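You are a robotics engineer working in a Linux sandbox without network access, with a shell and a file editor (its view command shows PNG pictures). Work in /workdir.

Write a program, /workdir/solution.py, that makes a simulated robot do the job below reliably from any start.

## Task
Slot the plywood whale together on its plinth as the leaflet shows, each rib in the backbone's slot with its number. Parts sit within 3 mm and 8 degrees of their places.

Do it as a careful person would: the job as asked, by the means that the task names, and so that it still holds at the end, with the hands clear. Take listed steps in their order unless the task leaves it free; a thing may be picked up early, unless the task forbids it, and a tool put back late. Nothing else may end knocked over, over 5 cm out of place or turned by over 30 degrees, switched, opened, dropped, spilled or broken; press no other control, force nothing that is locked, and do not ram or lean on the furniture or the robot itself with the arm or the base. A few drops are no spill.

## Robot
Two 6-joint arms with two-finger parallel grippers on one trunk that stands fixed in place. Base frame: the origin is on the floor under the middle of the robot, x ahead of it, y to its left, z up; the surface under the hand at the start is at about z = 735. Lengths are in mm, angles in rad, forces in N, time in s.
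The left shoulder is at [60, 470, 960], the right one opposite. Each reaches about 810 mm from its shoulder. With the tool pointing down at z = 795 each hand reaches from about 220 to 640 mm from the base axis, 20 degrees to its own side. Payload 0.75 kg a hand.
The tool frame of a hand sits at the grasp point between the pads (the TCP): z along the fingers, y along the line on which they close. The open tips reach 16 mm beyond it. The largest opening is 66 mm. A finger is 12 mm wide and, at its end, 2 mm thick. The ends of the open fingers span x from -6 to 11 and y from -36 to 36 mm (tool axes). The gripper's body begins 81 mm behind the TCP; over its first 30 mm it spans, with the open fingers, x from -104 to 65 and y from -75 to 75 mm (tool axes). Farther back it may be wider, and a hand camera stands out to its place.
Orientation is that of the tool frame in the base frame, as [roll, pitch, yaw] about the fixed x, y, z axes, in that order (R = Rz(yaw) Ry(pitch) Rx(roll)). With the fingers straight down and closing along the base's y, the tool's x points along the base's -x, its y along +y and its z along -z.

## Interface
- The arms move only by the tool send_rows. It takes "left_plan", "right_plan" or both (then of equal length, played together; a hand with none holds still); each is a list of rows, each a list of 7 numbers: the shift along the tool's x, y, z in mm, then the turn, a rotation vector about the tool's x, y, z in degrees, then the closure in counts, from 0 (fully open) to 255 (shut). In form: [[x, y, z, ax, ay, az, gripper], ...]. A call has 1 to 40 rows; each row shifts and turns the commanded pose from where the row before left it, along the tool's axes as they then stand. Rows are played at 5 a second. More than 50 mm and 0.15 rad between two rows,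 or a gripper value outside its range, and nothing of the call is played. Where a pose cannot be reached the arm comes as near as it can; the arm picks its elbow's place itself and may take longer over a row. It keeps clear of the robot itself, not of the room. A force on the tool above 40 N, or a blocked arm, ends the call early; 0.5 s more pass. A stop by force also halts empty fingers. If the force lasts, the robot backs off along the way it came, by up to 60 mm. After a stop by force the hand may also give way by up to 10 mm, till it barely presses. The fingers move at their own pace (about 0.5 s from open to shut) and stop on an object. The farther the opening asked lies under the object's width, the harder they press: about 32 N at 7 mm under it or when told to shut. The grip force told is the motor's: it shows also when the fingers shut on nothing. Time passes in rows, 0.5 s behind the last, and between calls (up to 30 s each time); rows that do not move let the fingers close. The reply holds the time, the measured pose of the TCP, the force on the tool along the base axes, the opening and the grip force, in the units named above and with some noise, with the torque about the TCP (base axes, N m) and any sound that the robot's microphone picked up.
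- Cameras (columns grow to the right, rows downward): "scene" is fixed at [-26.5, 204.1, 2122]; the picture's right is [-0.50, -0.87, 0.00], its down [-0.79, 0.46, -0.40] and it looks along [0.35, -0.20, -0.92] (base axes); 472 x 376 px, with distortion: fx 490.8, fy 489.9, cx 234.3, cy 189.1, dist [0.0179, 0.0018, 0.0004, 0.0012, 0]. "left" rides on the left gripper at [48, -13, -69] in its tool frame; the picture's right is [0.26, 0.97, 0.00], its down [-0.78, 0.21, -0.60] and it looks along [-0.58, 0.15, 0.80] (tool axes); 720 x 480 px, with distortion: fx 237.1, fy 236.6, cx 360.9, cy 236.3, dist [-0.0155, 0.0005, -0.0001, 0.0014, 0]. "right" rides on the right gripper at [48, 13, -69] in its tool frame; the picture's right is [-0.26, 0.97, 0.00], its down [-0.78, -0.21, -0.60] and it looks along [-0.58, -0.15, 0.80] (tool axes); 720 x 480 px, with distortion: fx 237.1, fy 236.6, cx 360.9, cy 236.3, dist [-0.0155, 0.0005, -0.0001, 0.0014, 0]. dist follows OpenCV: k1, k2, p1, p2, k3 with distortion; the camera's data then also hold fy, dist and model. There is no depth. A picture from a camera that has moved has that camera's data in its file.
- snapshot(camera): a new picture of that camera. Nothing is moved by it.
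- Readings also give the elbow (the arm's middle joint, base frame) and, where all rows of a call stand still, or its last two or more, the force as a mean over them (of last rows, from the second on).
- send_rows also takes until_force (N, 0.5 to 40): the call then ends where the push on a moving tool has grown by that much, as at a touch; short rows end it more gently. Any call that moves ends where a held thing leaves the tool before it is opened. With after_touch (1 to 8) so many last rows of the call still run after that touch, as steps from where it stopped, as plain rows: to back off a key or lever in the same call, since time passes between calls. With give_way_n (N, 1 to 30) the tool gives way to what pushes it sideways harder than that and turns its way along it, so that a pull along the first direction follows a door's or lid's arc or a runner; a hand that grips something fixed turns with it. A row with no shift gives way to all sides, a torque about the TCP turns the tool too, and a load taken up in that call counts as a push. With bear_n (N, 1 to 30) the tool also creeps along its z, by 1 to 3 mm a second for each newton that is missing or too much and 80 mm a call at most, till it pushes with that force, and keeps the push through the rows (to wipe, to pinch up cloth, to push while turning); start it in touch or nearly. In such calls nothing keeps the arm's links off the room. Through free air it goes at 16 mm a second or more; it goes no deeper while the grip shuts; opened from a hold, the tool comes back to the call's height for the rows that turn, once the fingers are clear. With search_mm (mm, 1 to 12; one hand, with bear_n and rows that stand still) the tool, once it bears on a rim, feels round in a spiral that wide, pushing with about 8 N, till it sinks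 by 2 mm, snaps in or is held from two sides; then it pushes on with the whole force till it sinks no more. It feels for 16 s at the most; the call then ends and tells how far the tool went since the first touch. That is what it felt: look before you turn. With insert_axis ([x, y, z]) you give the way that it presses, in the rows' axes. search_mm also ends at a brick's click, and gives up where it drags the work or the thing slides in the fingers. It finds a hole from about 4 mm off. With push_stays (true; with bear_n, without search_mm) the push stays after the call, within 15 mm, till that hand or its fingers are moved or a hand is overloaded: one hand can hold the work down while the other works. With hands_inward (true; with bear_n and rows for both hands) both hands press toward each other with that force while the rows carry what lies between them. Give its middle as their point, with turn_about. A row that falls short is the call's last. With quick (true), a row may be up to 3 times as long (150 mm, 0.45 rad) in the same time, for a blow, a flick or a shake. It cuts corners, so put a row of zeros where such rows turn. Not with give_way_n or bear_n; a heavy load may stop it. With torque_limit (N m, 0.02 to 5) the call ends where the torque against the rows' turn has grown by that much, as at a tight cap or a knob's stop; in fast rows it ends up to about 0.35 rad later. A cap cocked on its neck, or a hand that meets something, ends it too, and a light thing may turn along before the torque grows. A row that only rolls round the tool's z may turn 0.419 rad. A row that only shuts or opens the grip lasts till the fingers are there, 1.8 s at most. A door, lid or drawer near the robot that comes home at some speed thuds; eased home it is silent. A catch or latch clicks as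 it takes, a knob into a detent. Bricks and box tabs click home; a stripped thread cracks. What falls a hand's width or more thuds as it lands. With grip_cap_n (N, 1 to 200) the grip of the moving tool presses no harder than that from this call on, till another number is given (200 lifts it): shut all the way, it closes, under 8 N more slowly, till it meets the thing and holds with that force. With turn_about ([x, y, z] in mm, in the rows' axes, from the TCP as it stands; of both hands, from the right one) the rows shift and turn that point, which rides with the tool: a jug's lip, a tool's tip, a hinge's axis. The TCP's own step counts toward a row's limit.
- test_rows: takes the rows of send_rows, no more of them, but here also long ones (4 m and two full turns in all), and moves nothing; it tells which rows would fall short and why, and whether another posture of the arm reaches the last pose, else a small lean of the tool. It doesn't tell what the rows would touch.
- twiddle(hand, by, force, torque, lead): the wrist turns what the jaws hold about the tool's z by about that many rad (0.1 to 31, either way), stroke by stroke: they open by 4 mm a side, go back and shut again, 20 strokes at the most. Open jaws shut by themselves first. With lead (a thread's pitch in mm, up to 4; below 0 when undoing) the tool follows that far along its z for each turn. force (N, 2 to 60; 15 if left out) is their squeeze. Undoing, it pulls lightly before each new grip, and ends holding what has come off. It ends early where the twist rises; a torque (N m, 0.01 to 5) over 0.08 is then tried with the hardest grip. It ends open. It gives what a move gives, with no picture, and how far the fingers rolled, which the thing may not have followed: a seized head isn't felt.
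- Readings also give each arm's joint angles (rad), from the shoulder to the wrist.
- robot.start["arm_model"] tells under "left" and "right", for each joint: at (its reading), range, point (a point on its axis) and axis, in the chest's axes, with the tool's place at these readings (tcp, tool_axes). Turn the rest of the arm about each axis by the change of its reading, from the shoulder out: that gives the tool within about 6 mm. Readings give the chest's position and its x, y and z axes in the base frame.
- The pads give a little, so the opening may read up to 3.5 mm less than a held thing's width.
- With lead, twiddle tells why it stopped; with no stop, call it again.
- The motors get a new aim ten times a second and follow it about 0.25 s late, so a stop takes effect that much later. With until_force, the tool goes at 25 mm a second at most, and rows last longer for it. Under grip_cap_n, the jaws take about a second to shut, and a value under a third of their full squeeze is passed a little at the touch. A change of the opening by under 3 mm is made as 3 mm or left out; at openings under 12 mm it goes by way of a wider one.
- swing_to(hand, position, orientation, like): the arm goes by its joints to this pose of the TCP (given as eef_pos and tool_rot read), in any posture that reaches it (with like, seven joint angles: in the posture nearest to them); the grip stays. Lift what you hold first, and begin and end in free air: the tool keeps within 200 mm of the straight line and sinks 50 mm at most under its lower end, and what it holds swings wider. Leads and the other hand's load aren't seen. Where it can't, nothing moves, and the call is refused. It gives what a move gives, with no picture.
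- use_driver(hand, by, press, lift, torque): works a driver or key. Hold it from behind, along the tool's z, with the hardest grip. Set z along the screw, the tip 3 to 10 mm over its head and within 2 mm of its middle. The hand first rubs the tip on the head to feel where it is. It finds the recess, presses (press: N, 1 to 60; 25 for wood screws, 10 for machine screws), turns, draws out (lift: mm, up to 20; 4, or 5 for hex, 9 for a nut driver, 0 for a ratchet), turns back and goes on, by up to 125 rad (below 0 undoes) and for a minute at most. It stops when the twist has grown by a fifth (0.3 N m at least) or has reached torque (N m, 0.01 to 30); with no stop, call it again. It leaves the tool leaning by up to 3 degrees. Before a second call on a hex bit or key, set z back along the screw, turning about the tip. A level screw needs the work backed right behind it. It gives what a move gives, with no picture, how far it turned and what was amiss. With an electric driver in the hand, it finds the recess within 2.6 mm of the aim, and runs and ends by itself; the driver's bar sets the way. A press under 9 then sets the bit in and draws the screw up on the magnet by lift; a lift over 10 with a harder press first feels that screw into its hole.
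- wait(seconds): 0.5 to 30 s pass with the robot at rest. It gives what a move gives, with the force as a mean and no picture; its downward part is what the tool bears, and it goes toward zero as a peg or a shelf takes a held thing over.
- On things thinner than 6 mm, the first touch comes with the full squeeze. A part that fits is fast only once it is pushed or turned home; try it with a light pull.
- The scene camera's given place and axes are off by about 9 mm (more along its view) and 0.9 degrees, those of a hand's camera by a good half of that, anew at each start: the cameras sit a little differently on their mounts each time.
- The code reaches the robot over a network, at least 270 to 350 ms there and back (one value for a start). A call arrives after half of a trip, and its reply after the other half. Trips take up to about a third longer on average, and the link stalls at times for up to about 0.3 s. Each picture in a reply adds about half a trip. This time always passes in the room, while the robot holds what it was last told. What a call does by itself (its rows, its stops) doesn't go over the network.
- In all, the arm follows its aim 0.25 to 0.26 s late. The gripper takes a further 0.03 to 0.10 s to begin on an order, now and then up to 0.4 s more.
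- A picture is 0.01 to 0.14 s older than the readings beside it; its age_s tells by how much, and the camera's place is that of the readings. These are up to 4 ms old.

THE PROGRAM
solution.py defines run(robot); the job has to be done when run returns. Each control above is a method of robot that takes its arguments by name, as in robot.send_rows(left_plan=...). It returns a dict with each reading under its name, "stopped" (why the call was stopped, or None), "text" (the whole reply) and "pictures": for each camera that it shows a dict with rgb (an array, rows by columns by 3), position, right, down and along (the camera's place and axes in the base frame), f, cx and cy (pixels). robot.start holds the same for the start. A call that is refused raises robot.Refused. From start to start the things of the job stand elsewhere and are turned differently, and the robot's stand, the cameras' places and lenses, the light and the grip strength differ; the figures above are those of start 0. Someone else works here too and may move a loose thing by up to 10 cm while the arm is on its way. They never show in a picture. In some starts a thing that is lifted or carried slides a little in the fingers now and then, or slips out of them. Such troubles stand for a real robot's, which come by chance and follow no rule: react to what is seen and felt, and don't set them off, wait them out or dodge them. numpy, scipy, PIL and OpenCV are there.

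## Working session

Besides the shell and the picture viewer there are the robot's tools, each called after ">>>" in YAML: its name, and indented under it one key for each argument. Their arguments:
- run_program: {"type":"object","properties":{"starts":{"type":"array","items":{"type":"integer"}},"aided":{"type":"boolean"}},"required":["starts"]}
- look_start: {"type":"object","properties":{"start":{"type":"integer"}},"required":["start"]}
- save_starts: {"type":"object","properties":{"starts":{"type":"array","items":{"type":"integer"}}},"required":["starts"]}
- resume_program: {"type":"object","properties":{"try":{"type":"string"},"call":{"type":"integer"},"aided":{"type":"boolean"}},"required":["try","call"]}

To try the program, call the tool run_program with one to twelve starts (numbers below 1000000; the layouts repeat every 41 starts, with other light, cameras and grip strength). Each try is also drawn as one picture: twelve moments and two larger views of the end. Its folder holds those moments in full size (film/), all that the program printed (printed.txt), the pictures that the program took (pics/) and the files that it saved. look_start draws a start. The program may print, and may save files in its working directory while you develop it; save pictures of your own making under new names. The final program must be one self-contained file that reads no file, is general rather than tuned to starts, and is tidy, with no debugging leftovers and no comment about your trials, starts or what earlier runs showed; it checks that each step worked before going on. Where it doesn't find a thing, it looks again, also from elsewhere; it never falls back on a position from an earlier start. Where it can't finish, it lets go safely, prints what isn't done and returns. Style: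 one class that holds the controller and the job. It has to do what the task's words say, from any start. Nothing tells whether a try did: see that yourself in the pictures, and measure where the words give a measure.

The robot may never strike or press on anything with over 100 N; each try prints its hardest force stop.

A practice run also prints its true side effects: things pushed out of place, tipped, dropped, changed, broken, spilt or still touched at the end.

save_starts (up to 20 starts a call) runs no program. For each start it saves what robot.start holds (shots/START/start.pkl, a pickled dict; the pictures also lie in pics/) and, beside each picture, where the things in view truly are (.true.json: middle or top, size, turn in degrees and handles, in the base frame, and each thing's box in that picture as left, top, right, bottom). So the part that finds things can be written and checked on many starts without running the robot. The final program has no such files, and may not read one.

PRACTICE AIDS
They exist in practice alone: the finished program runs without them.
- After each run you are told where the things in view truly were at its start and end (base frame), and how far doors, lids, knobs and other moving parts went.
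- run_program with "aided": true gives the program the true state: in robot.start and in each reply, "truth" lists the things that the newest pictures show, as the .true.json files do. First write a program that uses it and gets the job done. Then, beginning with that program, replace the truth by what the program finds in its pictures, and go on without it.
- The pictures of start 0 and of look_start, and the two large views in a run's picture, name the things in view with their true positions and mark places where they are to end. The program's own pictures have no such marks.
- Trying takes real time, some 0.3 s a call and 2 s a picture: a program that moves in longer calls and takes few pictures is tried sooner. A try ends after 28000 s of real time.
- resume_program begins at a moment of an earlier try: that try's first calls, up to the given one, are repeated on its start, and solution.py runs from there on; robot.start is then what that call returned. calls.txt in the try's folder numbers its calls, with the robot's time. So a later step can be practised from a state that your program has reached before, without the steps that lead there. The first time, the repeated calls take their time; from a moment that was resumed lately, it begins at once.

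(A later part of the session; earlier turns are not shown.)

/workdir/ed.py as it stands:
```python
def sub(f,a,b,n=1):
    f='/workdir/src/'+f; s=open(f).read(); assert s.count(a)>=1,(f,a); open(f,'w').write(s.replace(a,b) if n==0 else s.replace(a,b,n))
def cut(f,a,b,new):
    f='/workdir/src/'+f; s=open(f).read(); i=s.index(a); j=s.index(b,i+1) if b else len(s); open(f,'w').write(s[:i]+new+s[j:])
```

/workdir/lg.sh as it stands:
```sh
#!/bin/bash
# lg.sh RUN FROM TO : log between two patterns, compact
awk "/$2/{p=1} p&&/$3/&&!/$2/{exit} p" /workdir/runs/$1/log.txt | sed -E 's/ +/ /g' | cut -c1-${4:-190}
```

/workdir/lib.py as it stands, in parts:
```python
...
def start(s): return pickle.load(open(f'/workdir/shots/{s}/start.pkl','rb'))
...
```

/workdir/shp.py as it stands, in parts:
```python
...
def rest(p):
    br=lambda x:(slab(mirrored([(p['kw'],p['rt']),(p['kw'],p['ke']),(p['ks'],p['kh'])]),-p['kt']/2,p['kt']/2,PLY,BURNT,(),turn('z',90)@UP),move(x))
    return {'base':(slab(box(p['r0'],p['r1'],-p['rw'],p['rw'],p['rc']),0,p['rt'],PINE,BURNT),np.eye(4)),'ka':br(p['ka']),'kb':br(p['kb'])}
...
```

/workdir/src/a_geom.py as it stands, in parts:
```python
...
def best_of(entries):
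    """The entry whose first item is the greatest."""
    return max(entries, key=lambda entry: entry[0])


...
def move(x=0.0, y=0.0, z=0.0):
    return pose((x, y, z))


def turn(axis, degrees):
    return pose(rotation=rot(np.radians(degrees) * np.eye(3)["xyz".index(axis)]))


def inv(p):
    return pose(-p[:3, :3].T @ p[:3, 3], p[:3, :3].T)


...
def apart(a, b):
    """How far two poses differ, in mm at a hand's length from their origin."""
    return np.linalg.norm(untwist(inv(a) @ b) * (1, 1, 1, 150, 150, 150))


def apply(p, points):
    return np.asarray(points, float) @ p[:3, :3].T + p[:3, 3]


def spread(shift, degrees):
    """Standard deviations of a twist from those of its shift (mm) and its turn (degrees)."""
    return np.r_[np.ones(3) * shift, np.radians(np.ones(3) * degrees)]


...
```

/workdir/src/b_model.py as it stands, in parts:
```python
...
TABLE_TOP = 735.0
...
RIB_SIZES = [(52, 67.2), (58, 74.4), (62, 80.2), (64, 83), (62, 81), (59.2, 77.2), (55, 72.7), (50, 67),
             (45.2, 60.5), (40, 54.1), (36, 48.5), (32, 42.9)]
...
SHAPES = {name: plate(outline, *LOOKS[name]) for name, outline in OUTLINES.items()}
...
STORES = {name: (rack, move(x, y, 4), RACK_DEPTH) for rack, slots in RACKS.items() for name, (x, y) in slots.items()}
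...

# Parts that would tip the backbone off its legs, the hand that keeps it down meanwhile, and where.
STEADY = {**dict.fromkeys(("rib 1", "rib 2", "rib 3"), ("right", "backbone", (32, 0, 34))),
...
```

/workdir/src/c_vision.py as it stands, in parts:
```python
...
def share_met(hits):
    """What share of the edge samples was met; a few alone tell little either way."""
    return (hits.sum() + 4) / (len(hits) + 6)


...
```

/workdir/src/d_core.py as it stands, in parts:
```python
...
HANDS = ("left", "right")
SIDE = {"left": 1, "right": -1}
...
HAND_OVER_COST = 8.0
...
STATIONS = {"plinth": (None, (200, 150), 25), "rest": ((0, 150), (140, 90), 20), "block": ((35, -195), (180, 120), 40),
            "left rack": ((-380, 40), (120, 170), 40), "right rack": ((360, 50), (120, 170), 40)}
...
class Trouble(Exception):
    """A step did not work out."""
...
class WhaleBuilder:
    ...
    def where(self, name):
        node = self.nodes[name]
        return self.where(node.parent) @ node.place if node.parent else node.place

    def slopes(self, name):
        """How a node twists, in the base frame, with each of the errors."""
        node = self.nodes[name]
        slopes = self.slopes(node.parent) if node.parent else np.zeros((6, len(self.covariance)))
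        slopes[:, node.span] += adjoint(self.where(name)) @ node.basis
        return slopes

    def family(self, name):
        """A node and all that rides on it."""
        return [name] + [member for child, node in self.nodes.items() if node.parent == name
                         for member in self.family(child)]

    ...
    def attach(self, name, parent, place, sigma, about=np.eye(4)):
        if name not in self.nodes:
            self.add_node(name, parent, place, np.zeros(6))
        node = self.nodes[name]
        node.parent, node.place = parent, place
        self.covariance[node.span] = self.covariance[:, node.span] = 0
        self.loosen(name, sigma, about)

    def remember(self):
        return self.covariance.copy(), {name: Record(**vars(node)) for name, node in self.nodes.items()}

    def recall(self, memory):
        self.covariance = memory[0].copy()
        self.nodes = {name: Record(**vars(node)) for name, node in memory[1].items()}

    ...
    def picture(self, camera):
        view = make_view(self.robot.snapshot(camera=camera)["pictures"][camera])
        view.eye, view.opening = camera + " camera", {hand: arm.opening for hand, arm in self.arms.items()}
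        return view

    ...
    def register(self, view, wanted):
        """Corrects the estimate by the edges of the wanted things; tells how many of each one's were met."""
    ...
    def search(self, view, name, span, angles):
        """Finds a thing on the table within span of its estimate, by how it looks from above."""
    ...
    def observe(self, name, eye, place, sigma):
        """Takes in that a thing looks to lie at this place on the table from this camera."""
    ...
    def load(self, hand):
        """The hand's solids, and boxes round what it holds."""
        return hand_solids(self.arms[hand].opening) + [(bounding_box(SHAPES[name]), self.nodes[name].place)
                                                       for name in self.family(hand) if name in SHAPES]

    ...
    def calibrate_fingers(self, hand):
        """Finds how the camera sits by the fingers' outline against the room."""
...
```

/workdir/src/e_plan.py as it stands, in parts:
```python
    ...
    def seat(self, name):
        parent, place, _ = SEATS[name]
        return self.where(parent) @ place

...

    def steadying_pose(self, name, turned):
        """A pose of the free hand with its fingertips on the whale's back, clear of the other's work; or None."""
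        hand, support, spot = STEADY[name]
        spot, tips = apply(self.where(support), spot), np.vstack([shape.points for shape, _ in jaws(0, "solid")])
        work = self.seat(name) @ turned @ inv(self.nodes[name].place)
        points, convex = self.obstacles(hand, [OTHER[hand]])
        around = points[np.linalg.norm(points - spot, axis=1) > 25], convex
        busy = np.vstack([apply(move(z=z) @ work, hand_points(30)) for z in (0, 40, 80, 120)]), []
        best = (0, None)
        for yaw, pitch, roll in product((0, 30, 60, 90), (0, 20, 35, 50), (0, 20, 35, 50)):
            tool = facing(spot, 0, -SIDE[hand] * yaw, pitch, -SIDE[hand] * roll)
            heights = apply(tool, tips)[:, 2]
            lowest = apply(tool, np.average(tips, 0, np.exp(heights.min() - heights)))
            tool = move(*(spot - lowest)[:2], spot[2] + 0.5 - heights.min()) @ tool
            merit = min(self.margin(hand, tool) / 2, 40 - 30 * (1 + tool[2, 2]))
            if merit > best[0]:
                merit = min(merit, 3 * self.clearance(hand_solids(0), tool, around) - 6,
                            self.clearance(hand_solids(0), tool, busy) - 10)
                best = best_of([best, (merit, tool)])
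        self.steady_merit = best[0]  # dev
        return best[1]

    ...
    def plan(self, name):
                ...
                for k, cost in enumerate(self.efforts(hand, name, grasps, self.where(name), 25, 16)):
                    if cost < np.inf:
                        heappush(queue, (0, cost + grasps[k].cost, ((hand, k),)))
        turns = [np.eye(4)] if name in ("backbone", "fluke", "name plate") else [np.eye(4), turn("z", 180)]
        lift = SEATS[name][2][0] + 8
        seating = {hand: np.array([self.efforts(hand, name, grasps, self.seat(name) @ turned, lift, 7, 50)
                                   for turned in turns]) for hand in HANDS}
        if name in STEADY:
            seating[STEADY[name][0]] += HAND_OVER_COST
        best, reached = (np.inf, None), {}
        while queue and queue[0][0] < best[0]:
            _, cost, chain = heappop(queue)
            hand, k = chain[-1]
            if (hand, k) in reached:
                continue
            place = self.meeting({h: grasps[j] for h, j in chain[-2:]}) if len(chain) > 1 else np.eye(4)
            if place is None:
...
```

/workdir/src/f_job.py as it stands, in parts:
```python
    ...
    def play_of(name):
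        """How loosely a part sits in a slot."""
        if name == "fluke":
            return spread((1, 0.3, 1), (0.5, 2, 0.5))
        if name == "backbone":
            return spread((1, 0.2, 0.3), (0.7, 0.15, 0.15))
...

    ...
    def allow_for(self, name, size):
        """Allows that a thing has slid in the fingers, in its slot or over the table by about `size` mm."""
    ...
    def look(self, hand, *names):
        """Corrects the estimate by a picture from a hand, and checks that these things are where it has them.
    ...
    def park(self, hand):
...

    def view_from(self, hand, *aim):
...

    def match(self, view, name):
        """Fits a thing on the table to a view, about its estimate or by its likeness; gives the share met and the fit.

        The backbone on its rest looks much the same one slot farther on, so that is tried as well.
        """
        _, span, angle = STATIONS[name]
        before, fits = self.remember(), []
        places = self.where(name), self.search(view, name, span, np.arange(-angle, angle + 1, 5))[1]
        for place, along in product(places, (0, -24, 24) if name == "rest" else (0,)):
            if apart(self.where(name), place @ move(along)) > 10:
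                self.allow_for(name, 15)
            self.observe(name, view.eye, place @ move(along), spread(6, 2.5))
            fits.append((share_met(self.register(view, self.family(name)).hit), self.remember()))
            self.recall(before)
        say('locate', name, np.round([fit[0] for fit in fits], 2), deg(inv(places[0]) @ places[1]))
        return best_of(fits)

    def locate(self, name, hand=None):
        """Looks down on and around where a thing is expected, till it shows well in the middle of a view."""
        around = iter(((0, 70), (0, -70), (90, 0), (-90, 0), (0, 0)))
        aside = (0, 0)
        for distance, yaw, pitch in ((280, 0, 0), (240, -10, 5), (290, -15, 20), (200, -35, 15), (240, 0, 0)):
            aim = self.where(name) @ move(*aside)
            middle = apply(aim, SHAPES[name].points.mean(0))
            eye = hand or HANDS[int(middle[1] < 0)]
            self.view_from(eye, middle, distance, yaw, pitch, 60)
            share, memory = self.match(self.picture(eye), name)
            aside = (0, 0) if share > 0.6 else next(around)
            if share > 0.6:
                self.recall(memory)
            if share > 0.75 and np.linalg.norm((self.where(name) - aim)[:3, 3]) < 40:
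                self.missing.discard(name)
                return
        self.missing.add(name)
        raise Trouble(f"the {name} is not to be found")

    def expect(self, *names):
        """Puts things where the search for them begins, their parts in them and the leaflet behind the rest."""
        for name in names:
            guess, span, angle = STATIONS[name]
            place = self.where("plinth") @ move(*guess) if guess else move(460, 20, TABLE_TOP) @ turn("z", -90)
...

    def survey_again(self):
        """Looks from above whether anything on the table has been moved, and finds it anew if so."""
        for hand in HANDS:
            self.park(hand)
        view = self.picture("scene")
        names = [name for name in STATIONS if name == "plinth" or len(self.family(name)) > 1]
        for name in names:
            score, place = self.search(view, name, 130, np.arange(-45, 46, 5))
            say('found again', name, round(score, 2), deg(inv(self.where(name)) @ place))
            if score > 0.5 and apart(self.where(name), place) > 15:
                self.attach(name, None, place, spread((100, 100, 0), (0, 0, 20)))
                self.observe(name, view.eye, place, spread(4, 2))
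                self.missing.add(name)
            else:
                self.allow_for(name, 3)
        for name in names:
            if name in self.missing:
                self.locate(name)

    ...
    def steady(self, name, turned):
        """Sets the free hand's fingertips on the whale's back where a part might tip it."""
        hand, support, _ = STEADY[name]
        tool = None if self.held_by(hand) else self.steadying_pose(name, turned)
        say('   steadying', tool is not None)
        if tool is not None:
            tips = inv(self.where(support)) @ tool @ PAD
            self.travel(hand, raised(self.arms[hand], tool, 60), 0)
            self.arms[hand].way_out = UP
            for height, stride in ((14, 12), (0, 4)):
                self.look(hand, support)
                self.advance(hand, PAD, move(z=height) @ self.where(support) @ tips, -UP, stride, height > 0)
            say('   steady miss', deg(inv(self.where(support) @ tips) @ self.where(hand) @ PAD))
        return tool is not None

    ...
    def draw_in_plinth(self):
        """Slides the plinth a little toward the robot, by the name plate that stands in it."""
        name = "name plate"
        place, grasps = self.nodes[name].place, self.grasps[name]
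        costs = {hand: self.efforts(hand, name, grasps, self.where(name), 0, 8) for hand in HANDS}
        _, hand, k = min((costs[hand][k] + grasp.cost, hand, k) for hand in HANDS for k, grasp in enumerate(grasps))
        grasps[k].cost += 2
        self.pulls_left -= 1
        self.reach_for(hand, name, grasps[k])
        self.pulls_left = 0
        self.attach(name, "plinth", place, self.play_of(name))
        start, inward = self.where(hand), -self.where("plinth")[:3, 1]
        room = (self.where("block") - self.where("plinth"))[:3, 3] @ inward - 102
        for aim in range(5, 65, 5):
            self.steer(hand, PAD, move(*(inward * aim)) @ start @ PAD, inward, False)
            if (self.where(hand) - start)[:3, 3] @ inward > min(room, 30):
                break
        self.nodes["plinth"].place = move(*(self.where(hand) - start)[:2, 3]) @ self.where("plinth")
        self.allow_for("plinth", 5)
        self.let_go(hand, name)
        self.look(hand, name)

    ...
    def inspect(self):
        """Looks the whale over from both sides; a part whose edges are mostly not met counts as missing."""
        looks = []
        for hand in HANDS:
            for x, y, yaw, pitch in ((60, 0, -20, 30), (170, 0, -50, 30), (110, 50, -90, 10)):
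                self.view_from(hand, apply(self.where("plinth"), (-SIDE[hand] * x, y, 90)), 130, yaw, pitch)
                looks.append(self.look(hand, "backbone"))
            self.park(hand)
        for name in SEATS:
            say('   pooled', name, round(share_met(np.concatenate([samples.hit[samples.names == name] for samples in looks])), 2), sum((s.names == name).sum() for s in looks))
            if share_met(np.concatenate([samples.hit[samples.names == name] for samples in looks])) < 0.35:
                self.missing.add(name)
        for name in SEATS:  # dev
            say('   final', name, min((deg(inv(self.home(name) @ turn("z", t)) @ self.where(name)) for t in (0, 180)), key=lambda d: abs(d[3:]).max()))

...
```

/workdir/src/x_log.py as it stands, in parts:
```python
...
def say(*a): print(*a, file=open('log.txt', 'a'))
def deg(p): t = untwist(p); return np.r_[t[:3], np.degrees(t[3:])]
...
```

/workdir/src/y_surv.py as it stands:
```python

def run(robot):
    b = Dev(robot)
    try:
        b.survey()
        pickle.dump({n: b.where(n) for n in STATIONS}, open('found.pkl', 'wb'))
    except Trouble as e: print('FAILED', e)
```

```bash
cd /workdir; ./lg.sh 040_start27 "===== name plate" "XXXX" 210 | grep -v "^ reg\|^ shares$" | cut -c1-210 | head -100; grep -n "^[lr] t" runs/040_start27/log.txt | tail -16 | cut -c1-250
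```

```text
===== name plate [('right', array([ 0., 0., 25., 0., 180., 0.]), 6.0)]
 > pick right name plate
 > travel right 17.0
r t 200.1 at [ 356.8 -478.8 856.9] lag [ -3 10 -13 3 9 2] sag [-1 -2 -4 3 6 -2] F [5.9, -1.1, -2.9] op 17.2 
 > grip right name plate
 > advance right 15
r t 202.3 at [ 354.4 -479.1 840.5] lag [-2 -6 -6 -3 7 1] sag [-1 5 -5 0 5 -1] F [-2.0, -0.3, 1.6] op 17.2 
r t 203.7 at [ 354.2 -479.4 829.4] lag [ -4 -8 -13 0 10 -6] sag [-2 6 -5 0 7 -3] F [0.5, 0.3, 2.4] op 17.2 
r t 205.1 at [ 355. -481.1 816.9] lag [ 1 -11 -12 -1 12 2] sag [ 1 4 -6 0 8 -1] F [1.3, -0.4, 3.9] op 17.2 
r t 206.5 at [ 354. -479.8 800.9] lag [ 3 -5 -14 -3 12 3] sag [ 1 6 -6 -1 9 1] F [1.6, -1.0, 3.4] op 17.2 
 > advance right 7
r t 208.4 at [ 354.3 -479.6 795.9] lag [ 0 -7 -12 -7 12 6] sag [ 1 6 -6 -3 9 2] F [1.4, 0.4, 2.7] op 17.2 
r t 209.8 at [ 355.1 -480.8 790.3] lag [ 1 -4 -15 0 10 3] sag [ 1 7 -7 -1 9 3] F [1.2, -0.2, 3.7] op 17.2 
r t 211.2 at [ 354.3 -480.9 786. ] lag [ 3 -7 -12 1 10 6] sag [ 1 7 -6 -1 8 3] F [2.2, 0.0, 2.0] op 17.2 
 > advance right 4
r t 213.1 at [ 354.2 -479.6 782.7] lag [ 1 -5 -14 -4 13 1] sag [ 1 7 -6 -1 8 3] F [1.0, -0.1, 2.5] op 17.2 
r t 214.5 at [ 354.6 -479.8 780.1] lag [ 1 -9 -9 -8 4 2] sag [ 1 7 -6 -1 8 3] F [2.0, -0.3, 3.1] op 17.2 
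r t 215.9 at [ 354.5 -479.6 777.1] lag [ 1 -7 -11 -8 8 6] sag [ 1 7 -6 -1 8 3] F [1.4, -0.6, 2.2] op 17.2 
 > advance right 3
r t 217.8 at [ 354.7 -479.7 774.9] lag [ 0 -8 -1 -4 8 0] sag [ 1 7 -6 -1 8 3] F [-2.3, -0.5, 2.8] op 17.2 
r t 219.2 at [ 354.6 -479.8 773. ] lag [ 1 -9 -3 -6 12 3] sag [ 1 7 -6 -1 8 3] F [-2.8, -0.4, 4.4] op 17.2 
 grip miss [ 0.41 0.13 -0.94 -0.43 0.1 0.18]
r t 220.8 at [ 354.8 -479.8 773. ] lag [ 1 -9 -3 -4 12 -1] sag [ 1 7 -6 -1 8 3] F [-2.6, 0.4, 2.4] op 4.8 
 > back_off right 20.5 50
r t 222.2 at [ 354.8 -479.7 772.9] lag [-1 7 -5 3 6 0] sag [ 1 7 -6 -1 8 3] F [1.7, 0.3, -2.2] op 4.8 
 > advance right 6
r t 223.6 at [ 356.2 -479.3 780.4] lag [ 1 13 -2 -4 6 10] sag [ 1 7 -6 -1 8 3] F [2.1, 0.5, -6.3] op 4.8 
r t 225.0 at [ 356.7 -479.6 786.2] lag [ 1 9 -2 -6 4 11] sag [ 1 7 -6 -1 8 3] F [1.8, 0.3, -6.7] op 4.8 
r t 226.4 at [ 356.2 -479.5 790.6] lag [ 1 11 -2 -3 6 5] sag [ 1 7 -6 -1 8 3] F [2.9, 0.1, -4.3] op 4.8 
r t 227.8 at [ 356. -479.4 795.9] lag [ 0 11 0 -2 4 2] sag [ 1 7 -6 -1 8 3] F [0.6, 0.0, -5.7] op 4.8 
r t 229.8 at [ 356.4 -479.4 846.2] lag [-4 10 3 5 1 -9] sag [-2 2 -6 2 6 -2] F [0.2, -0.6, -6.4] op 4.8 
 in hand [-0.37 -0. 0.93 -0. -0.24 0.06]
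 > set_in right name plate
 > travel right
r t 235.4 at [ 429.4 -114.6 857.5] lag [-3 -2 8 10 -3 -3] sag [-5 9 0 7 1 -5] F [-7.6, -7.3, -0.7] op 4.8 
 across 26 True
 in hand [-0.42 -0.03 0.91 0.01 -0.29 0.07]
l t 245.2 at [332.4 -56.5 871.6] lag [ 3 -9 3 11 7 -9] sag [ 2 4 -2 10 4 -9] F [-2.0, 5.5, 2.2] op 66.0 
 crossed [-0.5 0.03 -0.28 -0.08 0.37 -0.02]
l t 254.6 at [299.4 557.6 996.1] lag [-10 10 3 17 -2 -16] sag [-11 -3 8 18 0 -17] F [6.0, 2.2, 1.5] op 66.0 
 in hand [-0.46 0.01 0.54 -0. -0.11 0.12]
 > advance right 14
r t 256.7 at [ 430.4 -115.7 843.9] lag [-2 -1 1 15 9 -8] sag [-2 11 1 12 5 -7] F [-3.5, -4.2, 1.4] op 4.8 
r t 258.1 at [ 430.8 -113.4 829.8] lag [ 1 5 -7 11 14 -3] sag [ 1 15 -4 11 8 -3] F [-5.9, -4.6, 1.3] op 4.8 
r t 259.5 at [ 431.9 -111.9 820.3] lag [ 3 2 -14 11 7 -2] sag [ 2 15 -6 10 6 -2] F [1.8, 1.4, 2.7] op 4.8 
r t 260.9 at [ 430. -113.9 805.8] lag [ 4 2 -13 11 10 -3] sag [ 2 15 -5 11 7 -2] F [0.4, 1.7, 2.5] op 4.8 
 in hand [-0.45 0.01 0.52 -0. -0.11 0.14]
 > advance right 6
r t 262.8 at [ 430.6 -113. 801.2] lag [ 4 2 -11 10 6 -4] sag [ 3 15 -5 10 6 -2] F [1.3, 1.1, 2.9] op 4.8 
r t 264.2 at [ 430.8 -112.8 796.4] lag [ 4 6 -18 12 11 -5] sag [ 3 16 -7 11 7 -3] F [0.8, 0.2, 3.0] op 4.8 
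r t 265.6 at [ 430.5 -113.3 792.3] lag [ 5 3 -12 12 7 -3] sag [ 3 16 -7 11 6 -3] F [1.2, 1.6, 2.2] op 4.8 
 in hand [-0.45 0.02 0.54 0.01 -0.12 0.14]
 at 16 [ 0.62 0.45 -0.26 -0.25 0.52 -0.1 ] seat off [0. 0. 0.]
 > advance right 3
r t 267.6 at [ 429.6 -113.8 788.3] lag [ 5 7 -15 12 12 -5] sag [ 3 16 -7 11 6 -3] F [-2.2, -2.4, 1.8] op 4.8 
r t 269.0 at [ 430.2 -113.1 786.7] lag [ 3 4 -2 15 7 -7] sag [ 3 16 -7 11 6 -3] F [-5.7, -4.8, 1.4] op 4.8 
r t 270.4 at [ 429.9 -112.2 784.7] lag [ 3 2 -12 13 5 -8] sag [ 3 16 -7 11 6 -3] F [0.7, 0.2, 2.8] op 4.8 
r t 271.8 at [ 429.7 -112.8 782.3] lag [ 4 3 -17 8 13 -2] sag [ 3 16 -7 11 6 -3] F [0.0, 0.4, 2.6] op 4.8 
 in hand [-0.45 0.02 0.58 0.01 -0.14 0.14]
 at 5 [ 0.06 0.03 0.86 -0.1 0.36 -0.03] seat off [0. 0. 0.]
 > advance right 3
r t 273.7 at [ 429.6 -112.6 780.1] lag [ 4 5 -16 10 12 -3] sag [ 3 16 -7 11 6 -3] F [-0.2, 0.6, 3.0] op 4.8 
r t 275.1 at [ 429.8 -112.7 778. ] lag [ 4 5 -17 9 13 -2] sag [ 3 16 -7 11 6 -3] F [1.6, 2.2, 2.3] op 4.8 
 in hand [-0.44 0.02 0.58 0.02 -0.17 0.15]
 at 1 [ 0.17 -0.03 0.42 -0.12 0.33 -0.05] seat off [0. 0. 0.]
 > let_go right name plate
r t 277.1 at [ 429.7 -112.8 777.7] lag [ 4 17 -8 10 8 -3] sag [ 3 16 -7 11 6 -3] F [2.4, 2.2, -2.0] op 4.8 
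r t 278.7 at [ 429.9 -113.2 777.6] lag [ 3 16 -6 13 6 -6] sag [ 3 16 -7 11 6 -3] F [0.2, 0.3, -1.5] op 24.8 
 > back_off right 26
r t 280.1 at [ 430. -113.2 777.7] lag [ 3 15 -5 12 4 -4] sag [ 3 16 -7 11 6 -3] F [-1.0, 0.1, -1.3] op 24.8 
 > advance right 6
r t 281.4 at [ 430.1 -113.3 781.2] lag [ 3 30 2 12 -2 -1] sag [ 3 16 -7 11 6 -3] F [2.1, 2.1, -4.9] op 24.8 
r t 282.9 at [ 429.7 -113.6 786.1] lag [ 4 31 3 11 -1 -2] sag [ 3 16 -7 11 6 -3] F [2.4, 0.6, -5.4] op 24.8 
r t 284.3 at [ 429.2 -113.8 790.9] lag [ 3 32 2 13 1 -4] sag [ 3 16 -7 11 6 -3] F [0.7, 0.1, -4.1] op 24.8 
r t 285.7 at [ 429.1 -113.9 796. ] lag [ 3 33 2 12 2 -3] sag [ 3 16 -7 11 6 -3] F [0.3, 0.3, -4.7] op 24.8 
r t 287.1 at [ 429.2 -113.8 801.3] lag [ 4 34 -2 10 7 -5] sag [ 3 16 -7 11 6 -3] F [0.5, 0.4, -4.6] op 24.8 
r t 288.5 at [ 429.4 -113.6 801.7] lag [ 4 33 -1 10 2 -6] sag [ 3 16 -7 11 6 -3] F [0.8, 0.8, -5.3] op 24.8 
r t 289.9 at [ 429.4 -113.4 804.1] lag [ 3 32 1 11 1 -10] sag [ 3 16 -7 11 6 -3] F [1.8, 1.5, -4.3] op 24.8 
r t 291.7 at [ 428.9 -113.7 846.9] lag [ 2 30 6 12 0 -10] sag [ 2 17 -5 12 5 -5] F [0.4, -0.1, -4.9] op 24.8 
 placed [ 0.01 -0.02 0.13 0.2 0.12 0.05] backbone [ 58.65 142.33 -50.25 -0.31 0. -4.18]
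 > install teal wave
===== teal wave [('right', array([ 47., 0., 26., 0., 180., 0.]), 6.0)]
 > pick right teal wave
 > travel right 20.0
r t 302.9 at [ 420.6 -511.2 854.8] lag [ 0 16 -11 -4 10 -1] sag [ 2 5 -4 1 8 0] F [7.7, -1.4, -1.7] op 20.7 
 > grip right teal wave
 shares tealwave:0.60/57
 > advance right 15
r t 305.1 at [ 421.5 -511.7 842.6] lag [ 1 -9 -5 -1 6 -1] sag [ 0 5 -5 0 5 -2] F [0.7, 0.2, 3.1] op 20.7 
r t 306.7 at [ 418.9 -511.5 828.4] lag [-1 -9 -9 0 5 -2] sag [ 0 5 -3 0 4 -2] F [1.6, -0.3, 2.6] op 20.7 
r t 308.1 at [ 419. -511.4 816.4] lag [ 0 -13 -3 -3 4 2] sag [ 0 3 1 -1 3 0] F [1.2, 0.2, 2.3] op 20.7 
r t 309.5 at [ 420.5 -511.4 803. ] lag [ -1 -10 -8 -4 8 8] sag [ 0 4 -1 -2 4 3] F [0.1, 0.1, 3.2] op 20.7 
 shares tealwave:0.64/79
 > advance right 7
r t 311.5 at [ 420.6 -512. 797.4] lag [ -1 -9 -10 -1 7 1] sag [ 0 4 -2 -1 4 2] F [0.9, -0.3, 2.3] op 20.7 
r t 312.9 at [ 420.5 -512. 792.3] lag [ 0 -9 -10 -1 6 2] sag [ 0 4 -2 -1 4 2] F [1.5, -0.1, 3.4] op 20.7 
r t 314.3 at [ 420.3 -512. 787.9] lag [ -1 -10 -11 0 10 0] sag [ 0 4 -3 -1 5 2] F [1.4, -1.2, 2.5] op 20.7 
 shares tealwave:0.68/82
 > advance right 4
r t 316.3 at [ 419.9 -511.5 784.5] lag [ -2 -10 -10 0 8 -1] sag [ 0 4 -3 -1 5 2] F [1.0, -0.1, 3.0] op 20.7 
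289:r t 309.5 at [ 420.5 -511.4  803. ] lag [ -1 -10  -8  -4   8   8] sag [ 0  4 -1 -2  4  3] F [0.1, 0.1, 3.2] op 20.7  
293:r t 311.5 at [ 420.6 -512.   797.4] lag [ -1  -9 -10  -1   7   1] sag [ 0  4 -2 -1  4  2] F [0.9, -0.3, 2.3] op 20.7  
294:r t 312.9 at [ 420.5 -512.   792.3] lag [  0  -9 -10  -1   6   2] sag [ 0  4 -2 -1  4  2] F [1.5, -0.1, 3.4] op 20.7  
295:r t 314.3 at [ 420.3 -512.   787.9] lag [ -1 -10 -11   0  10   0] sag [ 0  4 -3 -1  5  2] F [1.4, -1.2, 2.5] op 20.7  
299:r t 316.3 at [ 419.9 -511.5  784.5] lag [ -2 -10 -10   0   8  -1] sag [ 0  4 -3 -1  5  2] F [1.0, -0.1, 3.0] op 20.7  
300:r t 317.7 at [ 418.8 -511.3  779.5] lag [-2 -6 -9 -2  8  1] sag [ 0  4 -3 -1  5  2] F [-0.3, -0.1, 2.8] op 20.7  
301:r t 319.1 at [ 418.4 -511.2  776.3] lag [ -2  -3 -11  -2  15   1] sag [ 0  4 -3 -1  5  2] F [-0.3, -0.3, 1.8] op 20.7  
305:r t 321.0 at [ 417.8 -511.2  773.1] lag [ -1  -5 -10  -3  14   3] sag [ 0  4 -3 -1  5  2] F [-2.4, 0.6, 3.1] op 20.7  
306:r t 322.4 at [ 419.8 -511.   773.1] lag [-2  7 -8 -4 10  4] sag [ 0  4 -3 -1  5  2] F [2.4, -0.3, -1.3] op 20.7  
308:r t 324.0 at [ 419.8 -511.3  773.2] lag [-2  7 -8 -3 10  3] sag [ 0  4 -3 -1  5  2] F [1.0, 0.5, 0.3] op 5.3  
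310:r t 325.4 at [ 419.9 -511.3  773.3] lag [ 0  4 -3 -1  5  4] sag [ 0  4 -3 -1  5  2] F [0.5, -0.1, 0.0] op 5.3  
312:r t 326.8 at [ 420.2 -511.1  778.5] lag [-2 19 -1  0  5  1] sag [ 0  4 -3 -1  5  2] F [3.2, -1.2, -5.7] op 5.3  
313:r t 328.2 at [ 420.1 -511.   783.8] lag [ 0 17 -8 -5 -1  5] sag [ 0  4 -3 -1  5  2] F [5.8, -1.2, -4.3] op 5.3  
314:r t 329.6 at [ 419.9 -510.6  789.2] lag [-1 16  2 -5  4  5] sag [ 0  4 -3 -1  5  2] F [3.1, -0.9, -4.9] op 5.3  
315:r t 331.0 at [ 420.6 -510.7  793.6] lag [-1 17  3 -6 -3  6] sag [ 0  4 -3 -1  5  2] F [0.9, 0.0, -5.1] op 5.3  
316:r t 333.4 at [ 420.1 -511.4  845.3] lag [0 0 0 0 0 0] sag [ 0  4 -3 -1  5  2] F [-2.0, 1.2, 0.0] op 0.0 stopped in row 6 (right hand): the held thing left the tool; the commanded pose is now the measured one 
```

```bash
cd /workdir; export OMP_NUM_THREADS=1; python - <<'E'
from ed import sub, cut
cut('f_job.py','    def match(self, view, name):','    def survey_again(self):','''    def match(self, view, name):
        """Fits a thing on the table to a view, about its estimate or by its likeness; gives the share met and the fit.

        The backbone on its rest looks much the same one slot farther on, so that is tried as well.
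        """
        _, span, angle = STATIONS[name]
        before, fits = self.remember(), []
        places = self.where(name), self.search(view, name, span, np.arange(-angle, angle + 1, 5))[1]
        for place, along in product(places, (0, -24, 24) if name == "rest" else (0,)):
            if apart(self.where(name), place @ move(along)) > 10:
                self.allow_for(name, 15)
            self.observe(name, view.eye, place @ move(along), spread(6, 2.5))
            fits.append((share_met(self.register(view, self.family(name)).hit), self.remember()))
            self.recall(before)
        say('locate', name, np.round([fit[0] for fit in fits], 2), deg(inv(places[0]) @ places[1]))
        return best_of(fits)

    def match_either_way(self, view, name):
        """Like `match`, but the thing may also stand turned half round."""
        _, span, angle = STATIONS[name]
        before, straight = self.remember(), self.match(view, name)
        self.attach(name, None, self.where(name) @ turn("z", 180), spread((*span, 0), (0, 0, angle)))
        turned = self.match(view, name)
        self.recall(before)
        return best_of([straight, turned])

    def locate(self, name, match, hand=None):
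        """Looks down on and around where a thing is expected, till it shows well in the middle of a view."""
        around = iter(((0, 70), (0, -70), (90, 0), (-90, 0), (0, 0)))
        aside = (0, 0)
        for distance, yaw, pitch in ((280, 0, 0), (240, -10, 5), (290, -15, 20), (200, -35, 15), (240, 0, 0)):
            aim = self.where(name) @ move(*aside)
            middle = apply(aim, SHAPES[name].points.mean(0))
            eye = hand or HANDS[int(middle[1] < 0)]
            self.view_from(eye, middle, distance, yaw, pitch, 60)
            share, memory = match(self.picture(eye), name)
            aside = (0, 0) if share > 0.6 else next(around)
            if share > 0.6:
                self.recall(memory)
            if share > 0.75 and np.linalg.norm((self.where(name) - aim)[:3, 3]) < 40:
                self.missing.discard(name)
                return
        self.missing.add(name)
        raise Trouble(f"the {name} is not to be found")

    def expect(self, *names):
        """Puts things where the search for them begins, their parts in them and the leaflet behind the rest."""
        for name in names:
            guess, span, angle = STATIONS[name]
            place = self.frontal("plinth") @ move(*guess) if guess else move(460, 20, TABLE_TOP) @ turn("z", -90)
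            self.attach(name, None, place, spread((*span, 0), (0, 0, angle)))
            for part, (store, spot, _) in STORES.items():
                if store == name:
                    self.attach(part, name, spot, self.play_of(part))
        self.attach("leaflet", None, self.frontal("rest") @ move(0, 28), np.zeros(6))

    def survey(self):
        """Finds the plinth, the racks and the rest of the kit, and by them how the scene camera sits."""
        for hand in HANDS:
            self.calibrate_fingers(hand)
            self.park(hand)
        view = self.picture("scene")
        self.expect(*STATIONS)
        self.locate("plinth", self.match_either_way)
        self.expect(*[name for name in STATIONS if name != "plinth"])
        self.locate("rest", self.match_either_way)
        self.expect()
        for hand in HANDS:
            self.locate("plinth", self.match_either_way, hand)
            for distance, yaw, pitch in ((170, -30, 20), (130, -60, 15), (130, -90, 30), (130, 0, 30)):
                self.view_from(hand, apply(self.frontal("plinth"), (-SIDE[hand] * 70, 0, 20)), distance, yaw, pitch)
                self.look(hand, "plinth")
            self.locate(hand + " rack", self.match_either_way)
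        self.locate("block", self.match_either_way)
        for name in STATIONS:
            score, place = self.search(view, name, 45, [0])
            say('found', name, round(score, 2), deg(inv(self.where(name)) @ place))
            if score > 0.55:
                self.observe(name, view.eye, place, spread(4, 2))

''')
sub('f_job.py','''            if name in self.missing:
                self.locate(name)''','''            if name in self.missing:
                self.locate(name, self.match)''')
sub('f_job.py','start, inward = self.where(hand), -self.where("plinth")[:3, 1]','start, inward = self.where(hand), -self.frontal("plinth")[:3, 1]')
sub('f_job.py','self.view_from(hand, apply(self.where("plinth"), (-SIDE[hand] * x, y, 90)), 130, yaw, pitch)','self.view_from(hand, apply(self.frontal("plinth"), (-SIDE[hand] * x, y, 90)), 130, yaw, pitch)')
sub('d_core.py','''    def slopes(self, name):''','''    def frontal(self, name):
        """The frame of a thing on the table, turned half round where its y would point at the robot."""
        return self.where(name) @ turn("z", 180 if self.where(name)[0, 1] < 0 else 0)

    def slopes(self, name):''')
cut('b_model.py','# Parts that would tip','\n\n\n# ---','''# Parts that would tip the backbone off its legs, and on what and where the free hand keeps it down meanwhile.
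STEADY = {**dict.fromkeys(("rib 1", "rib 2", "rib 3"), ("backbone", (32, 0, 34))),
          **dict.fromkeys(("rib 9", "rib 10", "rib 11", "rib 12", "fluke"), ("rib 4", (0, 0, RIB_SIZES[3][1]))),
          "spout": ("rib 8", (0, 0, RIB_SIZES[7][1]))}''')
sub('e_plan.py','''    def steadying_pose(self, name, turned):''','''    def steadying_hand(self, name):
        """The hand on the side away from a part's seat."""
        return HANDS[int(self.seat(name)[1, 3] > apply(self.where(STEADY[name][0]), STEADY[name][1])[1])]

    def steadying_pose(self, name, turned):''')
sub('e_plan.py','        hand, support, spot = STEADY[name]\n','        hand, (support, spot) = self.steadying_hand(name), STEADY[name]\n')
sub('e_plan.py','seating[STEADY[name][0]] += HAND_OVER_COST','seating[self.steadying_hand(name)] += HAND_OVER_COST')
sub('f_job.py','        hand, support, _ = STEADY[name]\n','        hand, support = self.steadying_hand(name), STEADY[name][0]\n')
E
./build.sh src/x_log.py src/y_surv.py; cat pl.py; python - <<'E'
import pickle,numpy as np
st=pickle.load(open('/workdir/shots/0/start.pkl','rb')); print(np.round(st['arm_model']['left']['range'],2).tolist())
E
```

```text
from dev import *
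import time
W=pickle.load(open('worlds.pkl','rb'))
class R: pass
def world(s):
    r=R(); r.start=start(s); b=WhaleBuilder(r)
    for n,p in W[s].items():
        if n=='leaflet': p=W[s]['rest']@move(0,28)
        b.add_node(n,None,level(p,735),np.zeros(6))
    for part,(store,spot,_) in STORES.items(): b.add_node(part,store,spot,np.zeros(6))
    return b
def gname(g):
    p=g.tool@PAD; z=p[:3,2]
    return ('F%d'%round(np.degrees(np.arctan2(-z[0],-z[2]))) if g.width==6 else 'E%d'%round(np.degrees(np.arctan2(z[1],-z[2]))))+'@%d,%d'%(p[0,3],p[2,3])
def dep(name,g):
    if g.width>7: return 'E'
    p=g.tool@PAD; o=cv2.convexHull(np.array(OUTLINES[name],'f4'))
    return str(max(d for d in range(-5,40) if d<-4 or cv2.pointPolygonTest(o,tuple((p[:3,3]-d*p[:3,2])[[0,2]]),False)>=0))
if __name__=='__main__':
    if len(sys.argv)<2: print({n:len(g) for n,g in b.grasps.items()})
    for s in map(int,sys.argv[1:]):
        b=world(s); t=time.time(); out=[]; st=[]
        for name in SEATS:
            try:
                chain,turned=b.plan(name); h,g,_=chain[-1]
                r0=b.margin(chain[0][0],b.where(name)@chain[0][1].tool); r1=b.margin(h,b.seat(name)@turned@g.tool)
                out.append(f"{name.replace(' ','').replace('rib','')[:6]}"+(f'[{r0:.0f},{r1:.0f}]' if min(r0,r1)<8 else '')+':'+'>'.join(dep(name,g) for h,g,_ in chain))
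                if name in STEADY:
                    if STEADY[name][0]==h: st.append('x')
                    else:
                        b.nodes[name].parent=h; b.nodes[name].place=inv(g.tool); b.steadying_pose(name,turned); st.append('%d'%b.steady_merit)
            except Trouble as e: out.append('!!!'+name); turned=np.eye(4)
            b.nodes[name].parent=SEATS[name][0]; b.nodes[name].place=SEATS[name][1]@turned
            if name=='name plate' and b.where('plinth')[0,3]>480:
                inward=-b.where('plinth')[:3,1]; room=(b.where('block')-b.where('plinth'))[:3,3]@inward-102
                b.nodes['plinth'].place=move(*(inward*min(max(room,3),30)))@b.where('plinth')
        print(s,b.where('plinth')[:2,3].round(),round(time.time()-t),'steady',' '.join(st),'::',' '.join(out),flush=True)
[[-3.05, 3.05], [-1.82, 1.22], [0.0, 0.0], [0.03, 3.11], [-3.05, 3.05], [-1.83, 2.2], [-3.05, 3.05]]
```

>>> run_program:
  starts: [24,27,20,23,29]

```text
start 24: the program ran to its end; ended at 187 s after 58 calls; force stops 0; side effects: none; picture: runs/041_start24/film.png
truly, at the start (base frame, mm): slotted plinth middle [427.0, 179.0, 745.0], turned 94.0 degrees; plywood leg middle [675.0, 538.0, 782.0], turned -85.0 degrees; plywood leg middle [573.0, -262.0, 782.0], turned -98.0 degrees; blue wave middle [406.0, 512.0, 757.0], turned -85.0 degrees; teal wave middle [359.0, -234.0, 757.0], turned -98.0 degrees; black name plate middle [305.0, -227.0, 756.0], turned -98.0 degrees; beige rib middle [465.0, 472.0, 772.0], turned -85.0 degrees; blue rib middle [518.0, 477.0, 776.0], turned -85.0 degrees; white flipper rib middle [568.0, 528.0, 779.0], turned -85.0 degrees; beige rib middle [626.0, 487.0, 780.0], turned -85.0 degrees; blue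 rib middle [617.0, 579.0, 779.0], turned -85.0 degrees; white rib middle [509.0, 569.0, 778.0], turned -85.0 degrees; beige rib middle [513.0, -301.0, 775.0], turned -98.0 degrees; blue rib middle [525.0, -210.0, 772.0], turned -98.0 degrees; white rib middle [472.0, -203.0, 769.0], turned -98.0 degrees; beige rib middle [406.0, -287.0, 766.0], turned -98.0 degrees
truly, at the end (base frame, mm): slotted plinth middle [427.0, 179.0, 745.0], turned 94.0 degrees; plywood leg middle [675.0, 538.0, 782.0], turned -85.0 degrees; plywood leg middle [573.0, -262.0, 782.0], turned -98.0 degrees; blue wave middle [406.0, 512.0, 757.0], turned -85.0 degrees; teal wave middle [359.0, -234.0, 757.0], turned -98.0 degrees; black name plate middle [305.0, -227.0, 756.0], turned -98.0 degrees; beige rib middle [465.0, 472.0, 772.0], turned -85.0 degrees; blue rib middle [518.0, 477.0, 776.0], turned -85.0 degrees; white flipper rib middle [568.0, 528.0, 779.0], turned -85.0 degrees; beige rib middle [626.0, 487.0, 780.0], turned -85.0 degrees; blue rib middle [617.0, 579.0, 779.0], turned -85.0 degrees; white rib middle [509.0, 569.0, 778.0], turned -85.0 degrees; beige rib middle [513.0, -301.0, 775.0], turned -98.0 degrees; blue rib middle [525.0, -210.0, 772.0], turned -98.0 degrees; white rib middle [472.0, -203.0, 769.0], turned -98.0 degrees; beige rib middle [406.0, -287.0, 766.0], turned -98.0 degrees

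start 27: the program ran to its end; ended at 203 s after 62 calls; force stops 0; side effects: none; picture: runs/041_start27/film.png
truly, at the start (base frame, mm): slotted plinth middle [471.0, -46.0, 745.0], turned -86.0 degrees; plywood leg middle [649.0, 292.0, 782.0], turned -98.0 degrees; plywood leg middle [611.0, -410.0, 782.0], turned -76.0 degrees; blue wave middle [382.0, 329.0, 757.0], turned -98.0 degrees; teal wave middle [402.0, -464.0, 757.0], turned -76.0 degrees; black name plate middle [349.0, -477.0, 756.0], turned -76.0 degrees; beige rib middle [429.0, 276.0, 772.0], turned -98.0 degrees; blue rib middle [483.0, 269.0, 776.0], turned -98.0 degrees; white flipper rib middle [542.0, 307.0, 779.0], turned -98.0 degrees; beige rib middle [590.0, 254.0, 780.0], turned -98.0 degrees; blue rib middle [602.0, 345.0, 779.0], turned -98.0 degrees; white rib middle [495.0, 360.0, 778.0], turned -98.0 degrees; beige rib middle [570.0, -468.0, 775.0], turned -76.0 degrees; blue rib middle [547.0, -379.0, 772.0], turned -76.0 degrees; white rib middle [495.0, -392.0, 769.0], turned -76.0 degrees; beige rib middle [465.0, -495.0, 766.0], turned -76.0 degrees
truly, at the end (base frame, mm): slotted plinth middle [471.0, -46.0, 745.0], turned -86.0 degrees; plywood leg middle [649.0, 292.0, 782.0], turned -98.0 degrees; plywood leg middle [611.0, -410.0, 782.0], turned -76.0 degrees; blue wave middle [382.0, 329.0, 757.0], turned -98.0 degrees; teal wave middle [402.0, -464.0, 757.0], turned -76.0 degrees; black name plate middle [349.0, -477.0, 756.0], turned -76.0 degrees; beige rib middle [429.0, 276.0, 772.0], turned -98.0 degrees; blue rib middle [483.0, 269.0, 776.0], turned -98.0 degrees; white flipper rib middle [542.0, 307.0, 779.0], turned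 -98.0 degrees; beige rib middle [590.0, 254.0, 780.0], turned -98.0 degrees; blue rib middle [602.0, 345.0, 779.0], turned -98.0 degrees; white rib middle [495.0, 360.0, 778.0], turned -98.0 degrees; beige rib middle [570.0, -468.0, 775.0], turned -76.0 degrees; blue rib middle [547.0, -379.0, 772.0], turned -76.0 degrees; white rib middle [495.0, -392.0, 769.0], turned -76.0 degrees; beige rib middle [465.0, -495.0, 766.0], turned -76.0 degrees

start 20: the program ran to its end; ended at 180 s after 58 calls; force stops 0; side effects: none; picture: runs/041_start20/film.png
truly, at the start (base frame, mm): slotted plinth middle [501.0, 141.0, 745.0], turned -88.0 degrees; plywood leg middle [686.0, 532.0, 782.0], turned -77.0 degrees; plywood leg middle [606.0, -229.0, 782.0], turned -75.0 degrees; blue wave middle [423.0, 473.0, 757.0], turned -77.0 degrees; teal wave middle [397.0, -286.0, 757.0], turned -75.0 degrees; black name plate middle [345.0, -301.0, 756.0], turned -75.0 degrees; beige rib middle [485.0, 440.0, 772.0], turned -77.0 degrees; blue rib middle [538.0, 451.0, 776.0], turned -77.0 degrees; white flipper rib middle [581.0, 508.0, 779.0], turned -77.0 degrees; beige rib middle [644.0, 475.0, 780.0], turned -77.0 degrees; blue rib middle [624.0, 565.0, 779.0], turned -77.0 degrees; white rib middle [518.0, 541.0, 778.0], turned -77.0 degrees; beige rib middle [566.0, -288.0, 775.0], turned -75.0 degrees; blue rib middle [541.0, -199.0, 772.0], turned -75.0 degrees; white rib middle [489.0, -213.0, 769.0], turned -75.0 degrees; beige rib middle [462.0, -316.0, 766.0], turned -75.0 degrees
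truly, at the end (base frame, mm): slotted plinth middle [501.0, 141.0, 745.0], turned -88.0 degrees; plywood leg middle [686.0, 532.0, 782.0], turned -77.0 degrees; plywood leg middle [606.0, -229.0, 782.0], turned -75.0 degrees; blue wave middle [423.0, 473.0, 757.0], turned -77.0 degrees; teal wave middle [397.0, -286.0, 757.0], turned -75.0 degrees; black name plate middle [345.0, -301.0, 756.0], turned -75.0 degrees; beige rib middle [485.0, 440.0, 772.0], turned -77.0 degrees; blue rib middle [538.0, 451.0, 776.0], turned -77.0 degrees; white flipper rib middle [581.0, 508.0, 779.0], turned -77.0 degrees; beige rib middle [644.0, 475.0, 780.0], turned -77.0 degrees; blue rib middle [624.0, 565.0, 779.0], turned -77.0 degrees; white rib middle [518.0, 541.0, 778.0], turned -77.0 degrees; beige rib middle [566.0, -288.0, 775.0], turned -75.0 degrees; blue rib middle [541.0, -199.0, 772.0], turned -75.0 degrees; white rib middle [489.0, -213.0, 769.0], turned -75.0 degrees; beige rib middle [462.0, -316.0, 766.0], turned -75.0 degrees

start 23: the program ran to its end; ended at 179 s after 60 calls; force stops 0; side effects: none; picture: runs/041_start23/film.png
truly, at the start (base frame, mm): slotted plinth middle [459.0, 179.0, 745.0], turned -88.0 degrees; plywood leg middle [661.0, 478.0, 782.0], turned -96.0 degrees; plywood leg middle [672.0, -230.0, 782.0], turned -83.0 degrees; blue wave middle [393.0, 506.0, 757.0], turned -96.0 degrees; teal wave middle [458.0, -258.0, 757.0], turned -83.0 degrees; black name plate middle [404.0, -265.0, 756.0], turned -83.0 degrees; beige rib middle [441.0, 454.0, 772.0], turned -96.0 degrees; blue rib middle [495.0, 449.0, 776.0], turned -96.0 degrees; white flipper rib middle [554.0, 489.0, 779.0], turned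 -96.0 degrees; beige rib middle [603.0, 437.0, 780.0], turned -96.0 degrees; blue rib middle [612.0, 529.0, 779.0], turned -96.0 degrees; white rib middle [505.0, 540.0, 778.0], turned -96.0 degrees; beige rib middle [625.0, -283.0, 775.0], turned -83.0 degrees; blue rib middle [613.0, -192.0, 772.0], turned -83.0 degrees; white rib middle [559.0, -199.0, 769.0], turned -83.0 degrees; beige rib middle [517.0, -297.0, 766.0], turned -83.0 degrees
truly, at the end (base frame, mm): slotted plinth middle [459.0, 179.0, 745.0], turned -88.0 degrees; plywood leg middle [661.0, 478.0, 782.0], turned -96.0 degrees; plywood leg middle [672.0, -230.0, 782.0], turned -83.0 degrees; blue wave middle [393.0, 506.0, 757.0], turned -96.0 degrees; teal wave middle [458.0, -258.0, 757.0], turned -83.0 degrees; black name plate middle [404.0, -265.0, 756.0], turned -83.0 degrees; beige rib middle [441.0, 454.0, 772.0], turned -96.0 degrees; blue rib middle [495.0, 449.0, 776.0], turned -96.0 degrees; white flipper rib middle [554.0, 489.0, 779.0], turned -96.0 degrees; beige rib middle [603.0, 437.0, 780.0], turned -96.0 degrees; blue rib middle [612.0, 529.0, 779.0], turned -96.0 degrees; white rib middle [505.0, 540.0, 778.0], turned -96.0 degrees; beige rib middle [625.0, -283.0, 775.0], turned -83.0 degrees; blue rib middle [613.0, -192.0, 772.0], turned -83.0 degrees; white rib middle [559.0, -199.0, 769.0], turned -83.0 degrees; beige rib middle [517.0, -297.0, 766.0], turned -83.0 degrees

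start 29: the program ran to its end; ended at 34 s after 15 calls; force stops 0; side effects: none; picture: runs/041_start29/film.png
truly, at the start (base frame, mm): slotted plinth middle [489.0, -16.0, 745.0], turned -83.0 degrees; plywood leg middle [620.0, 341.0, 782.0], turned -76.0 degrees; plywood leg middle [614.0, -394.0, 782.0], turned -83.0 degrees; blue wave middle [358.0, 274.0, 757.0], turned -76.0 degrees; teal wave middle [400.0, -421.0, 757.0], turned -83.0 degrees; black name plate middle [346.0, -428.0, 756.0], turned -83.0 degrees; beige rib middle [422.0, 243.0, 772.0], turned -76.0 degrees; blue rib middle [474.0, 256.0, 776.0], turned -76.0 degrees; white flipper rib middle [515.0, 314.0, 779.0], turned -76.0 degrees; beige rib middle [579.0, 283.0, 780.0], turned -76.0 degrees; blue rib middle [556.0, 372.0, 779.0], turned -76.0 degrees; white rib middle [451.0, 345.0, 778.0], turned -76.0 degrees; beige rib middle [566.0, -446.0, 775.0], turned -83.0 degrees; blue rib middle [555.0, -355.0, 772.0], turned -83.0 degrees; white rib middle [501.0, -362.0, 769.0], turned -83.0 degrees; beige rib middle [459.0, -460.0, 766.0], turned -83.0 degrees
truly, at the end (base frame, mm): slotted plinth middle [489.0, -16.0, 745.0], turned -83.0 degrees; plywood leg middle [620.0, 341.0, 782.0], turned -76.0 degrees; plywood leg middle [614.0, -394.0, 782.0], turned -83.0 degrees; blue wave middle [358.0, 274.0, 757.0], turned -76.0 degrees; teal wave middle [400.0, -421.0, 757.0], turned -83.0 degrees; black name plate middle [346.0, -428.0, 756.0], turned -83.0 degrees; beige rib middle [422.0, 243.0, 772.0], turned -76.0 degrees; blue rib middle [474.0, 256.0, 776.0], turned -76.0 degrees; white flipper rib middle [515.0, 314.0, 779.0], turned -76.0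 degrees; beige rib middle [579.0, 283.0, 780.0], turned -76.0 degrees; blue rib middle [556.0, 372.0, 779.0], turned -76.0 degrees; white rib middle [451.0, 345.0, 778.0], turned -76.0 degrees; beige rib middle [566.0, -446.0, 775.0], turned -83.0 degrees; blue rib middle [555.0, -355.0, 772.0], turned -83.0 degrees; white rib middle [501.0, -362.0, 769.0], turned -83.0 degrees; beige rib middle [459.0, -460.0, 766.0], turned -83.0 degrees
FAILED the right camera does not show its fingers as it should
```

>>> save_starts:
  starts: [20,23,24,27,29]

```text
shots/20: start.pkl, pics/000_scene.true.json, pics/000_right.true.json, pics/000_left.true.json
shots/23: start.pkl, pics/000_scene.true.json, pics/000_right.true.json, pics/000_left.true.json
shots/24: start.pkl, pics/000_scene.true.json, pics/000_right.true.json, pics/000_left.true.json
shots/27: start.pkl, pics/000_scene.true.json, pics/000_right.true.json, pics/000_left.true.json
shots/29: start.pkl, pics/000_scene.true.json, pics/000_right.true.json, pics/000_left.true.json
```

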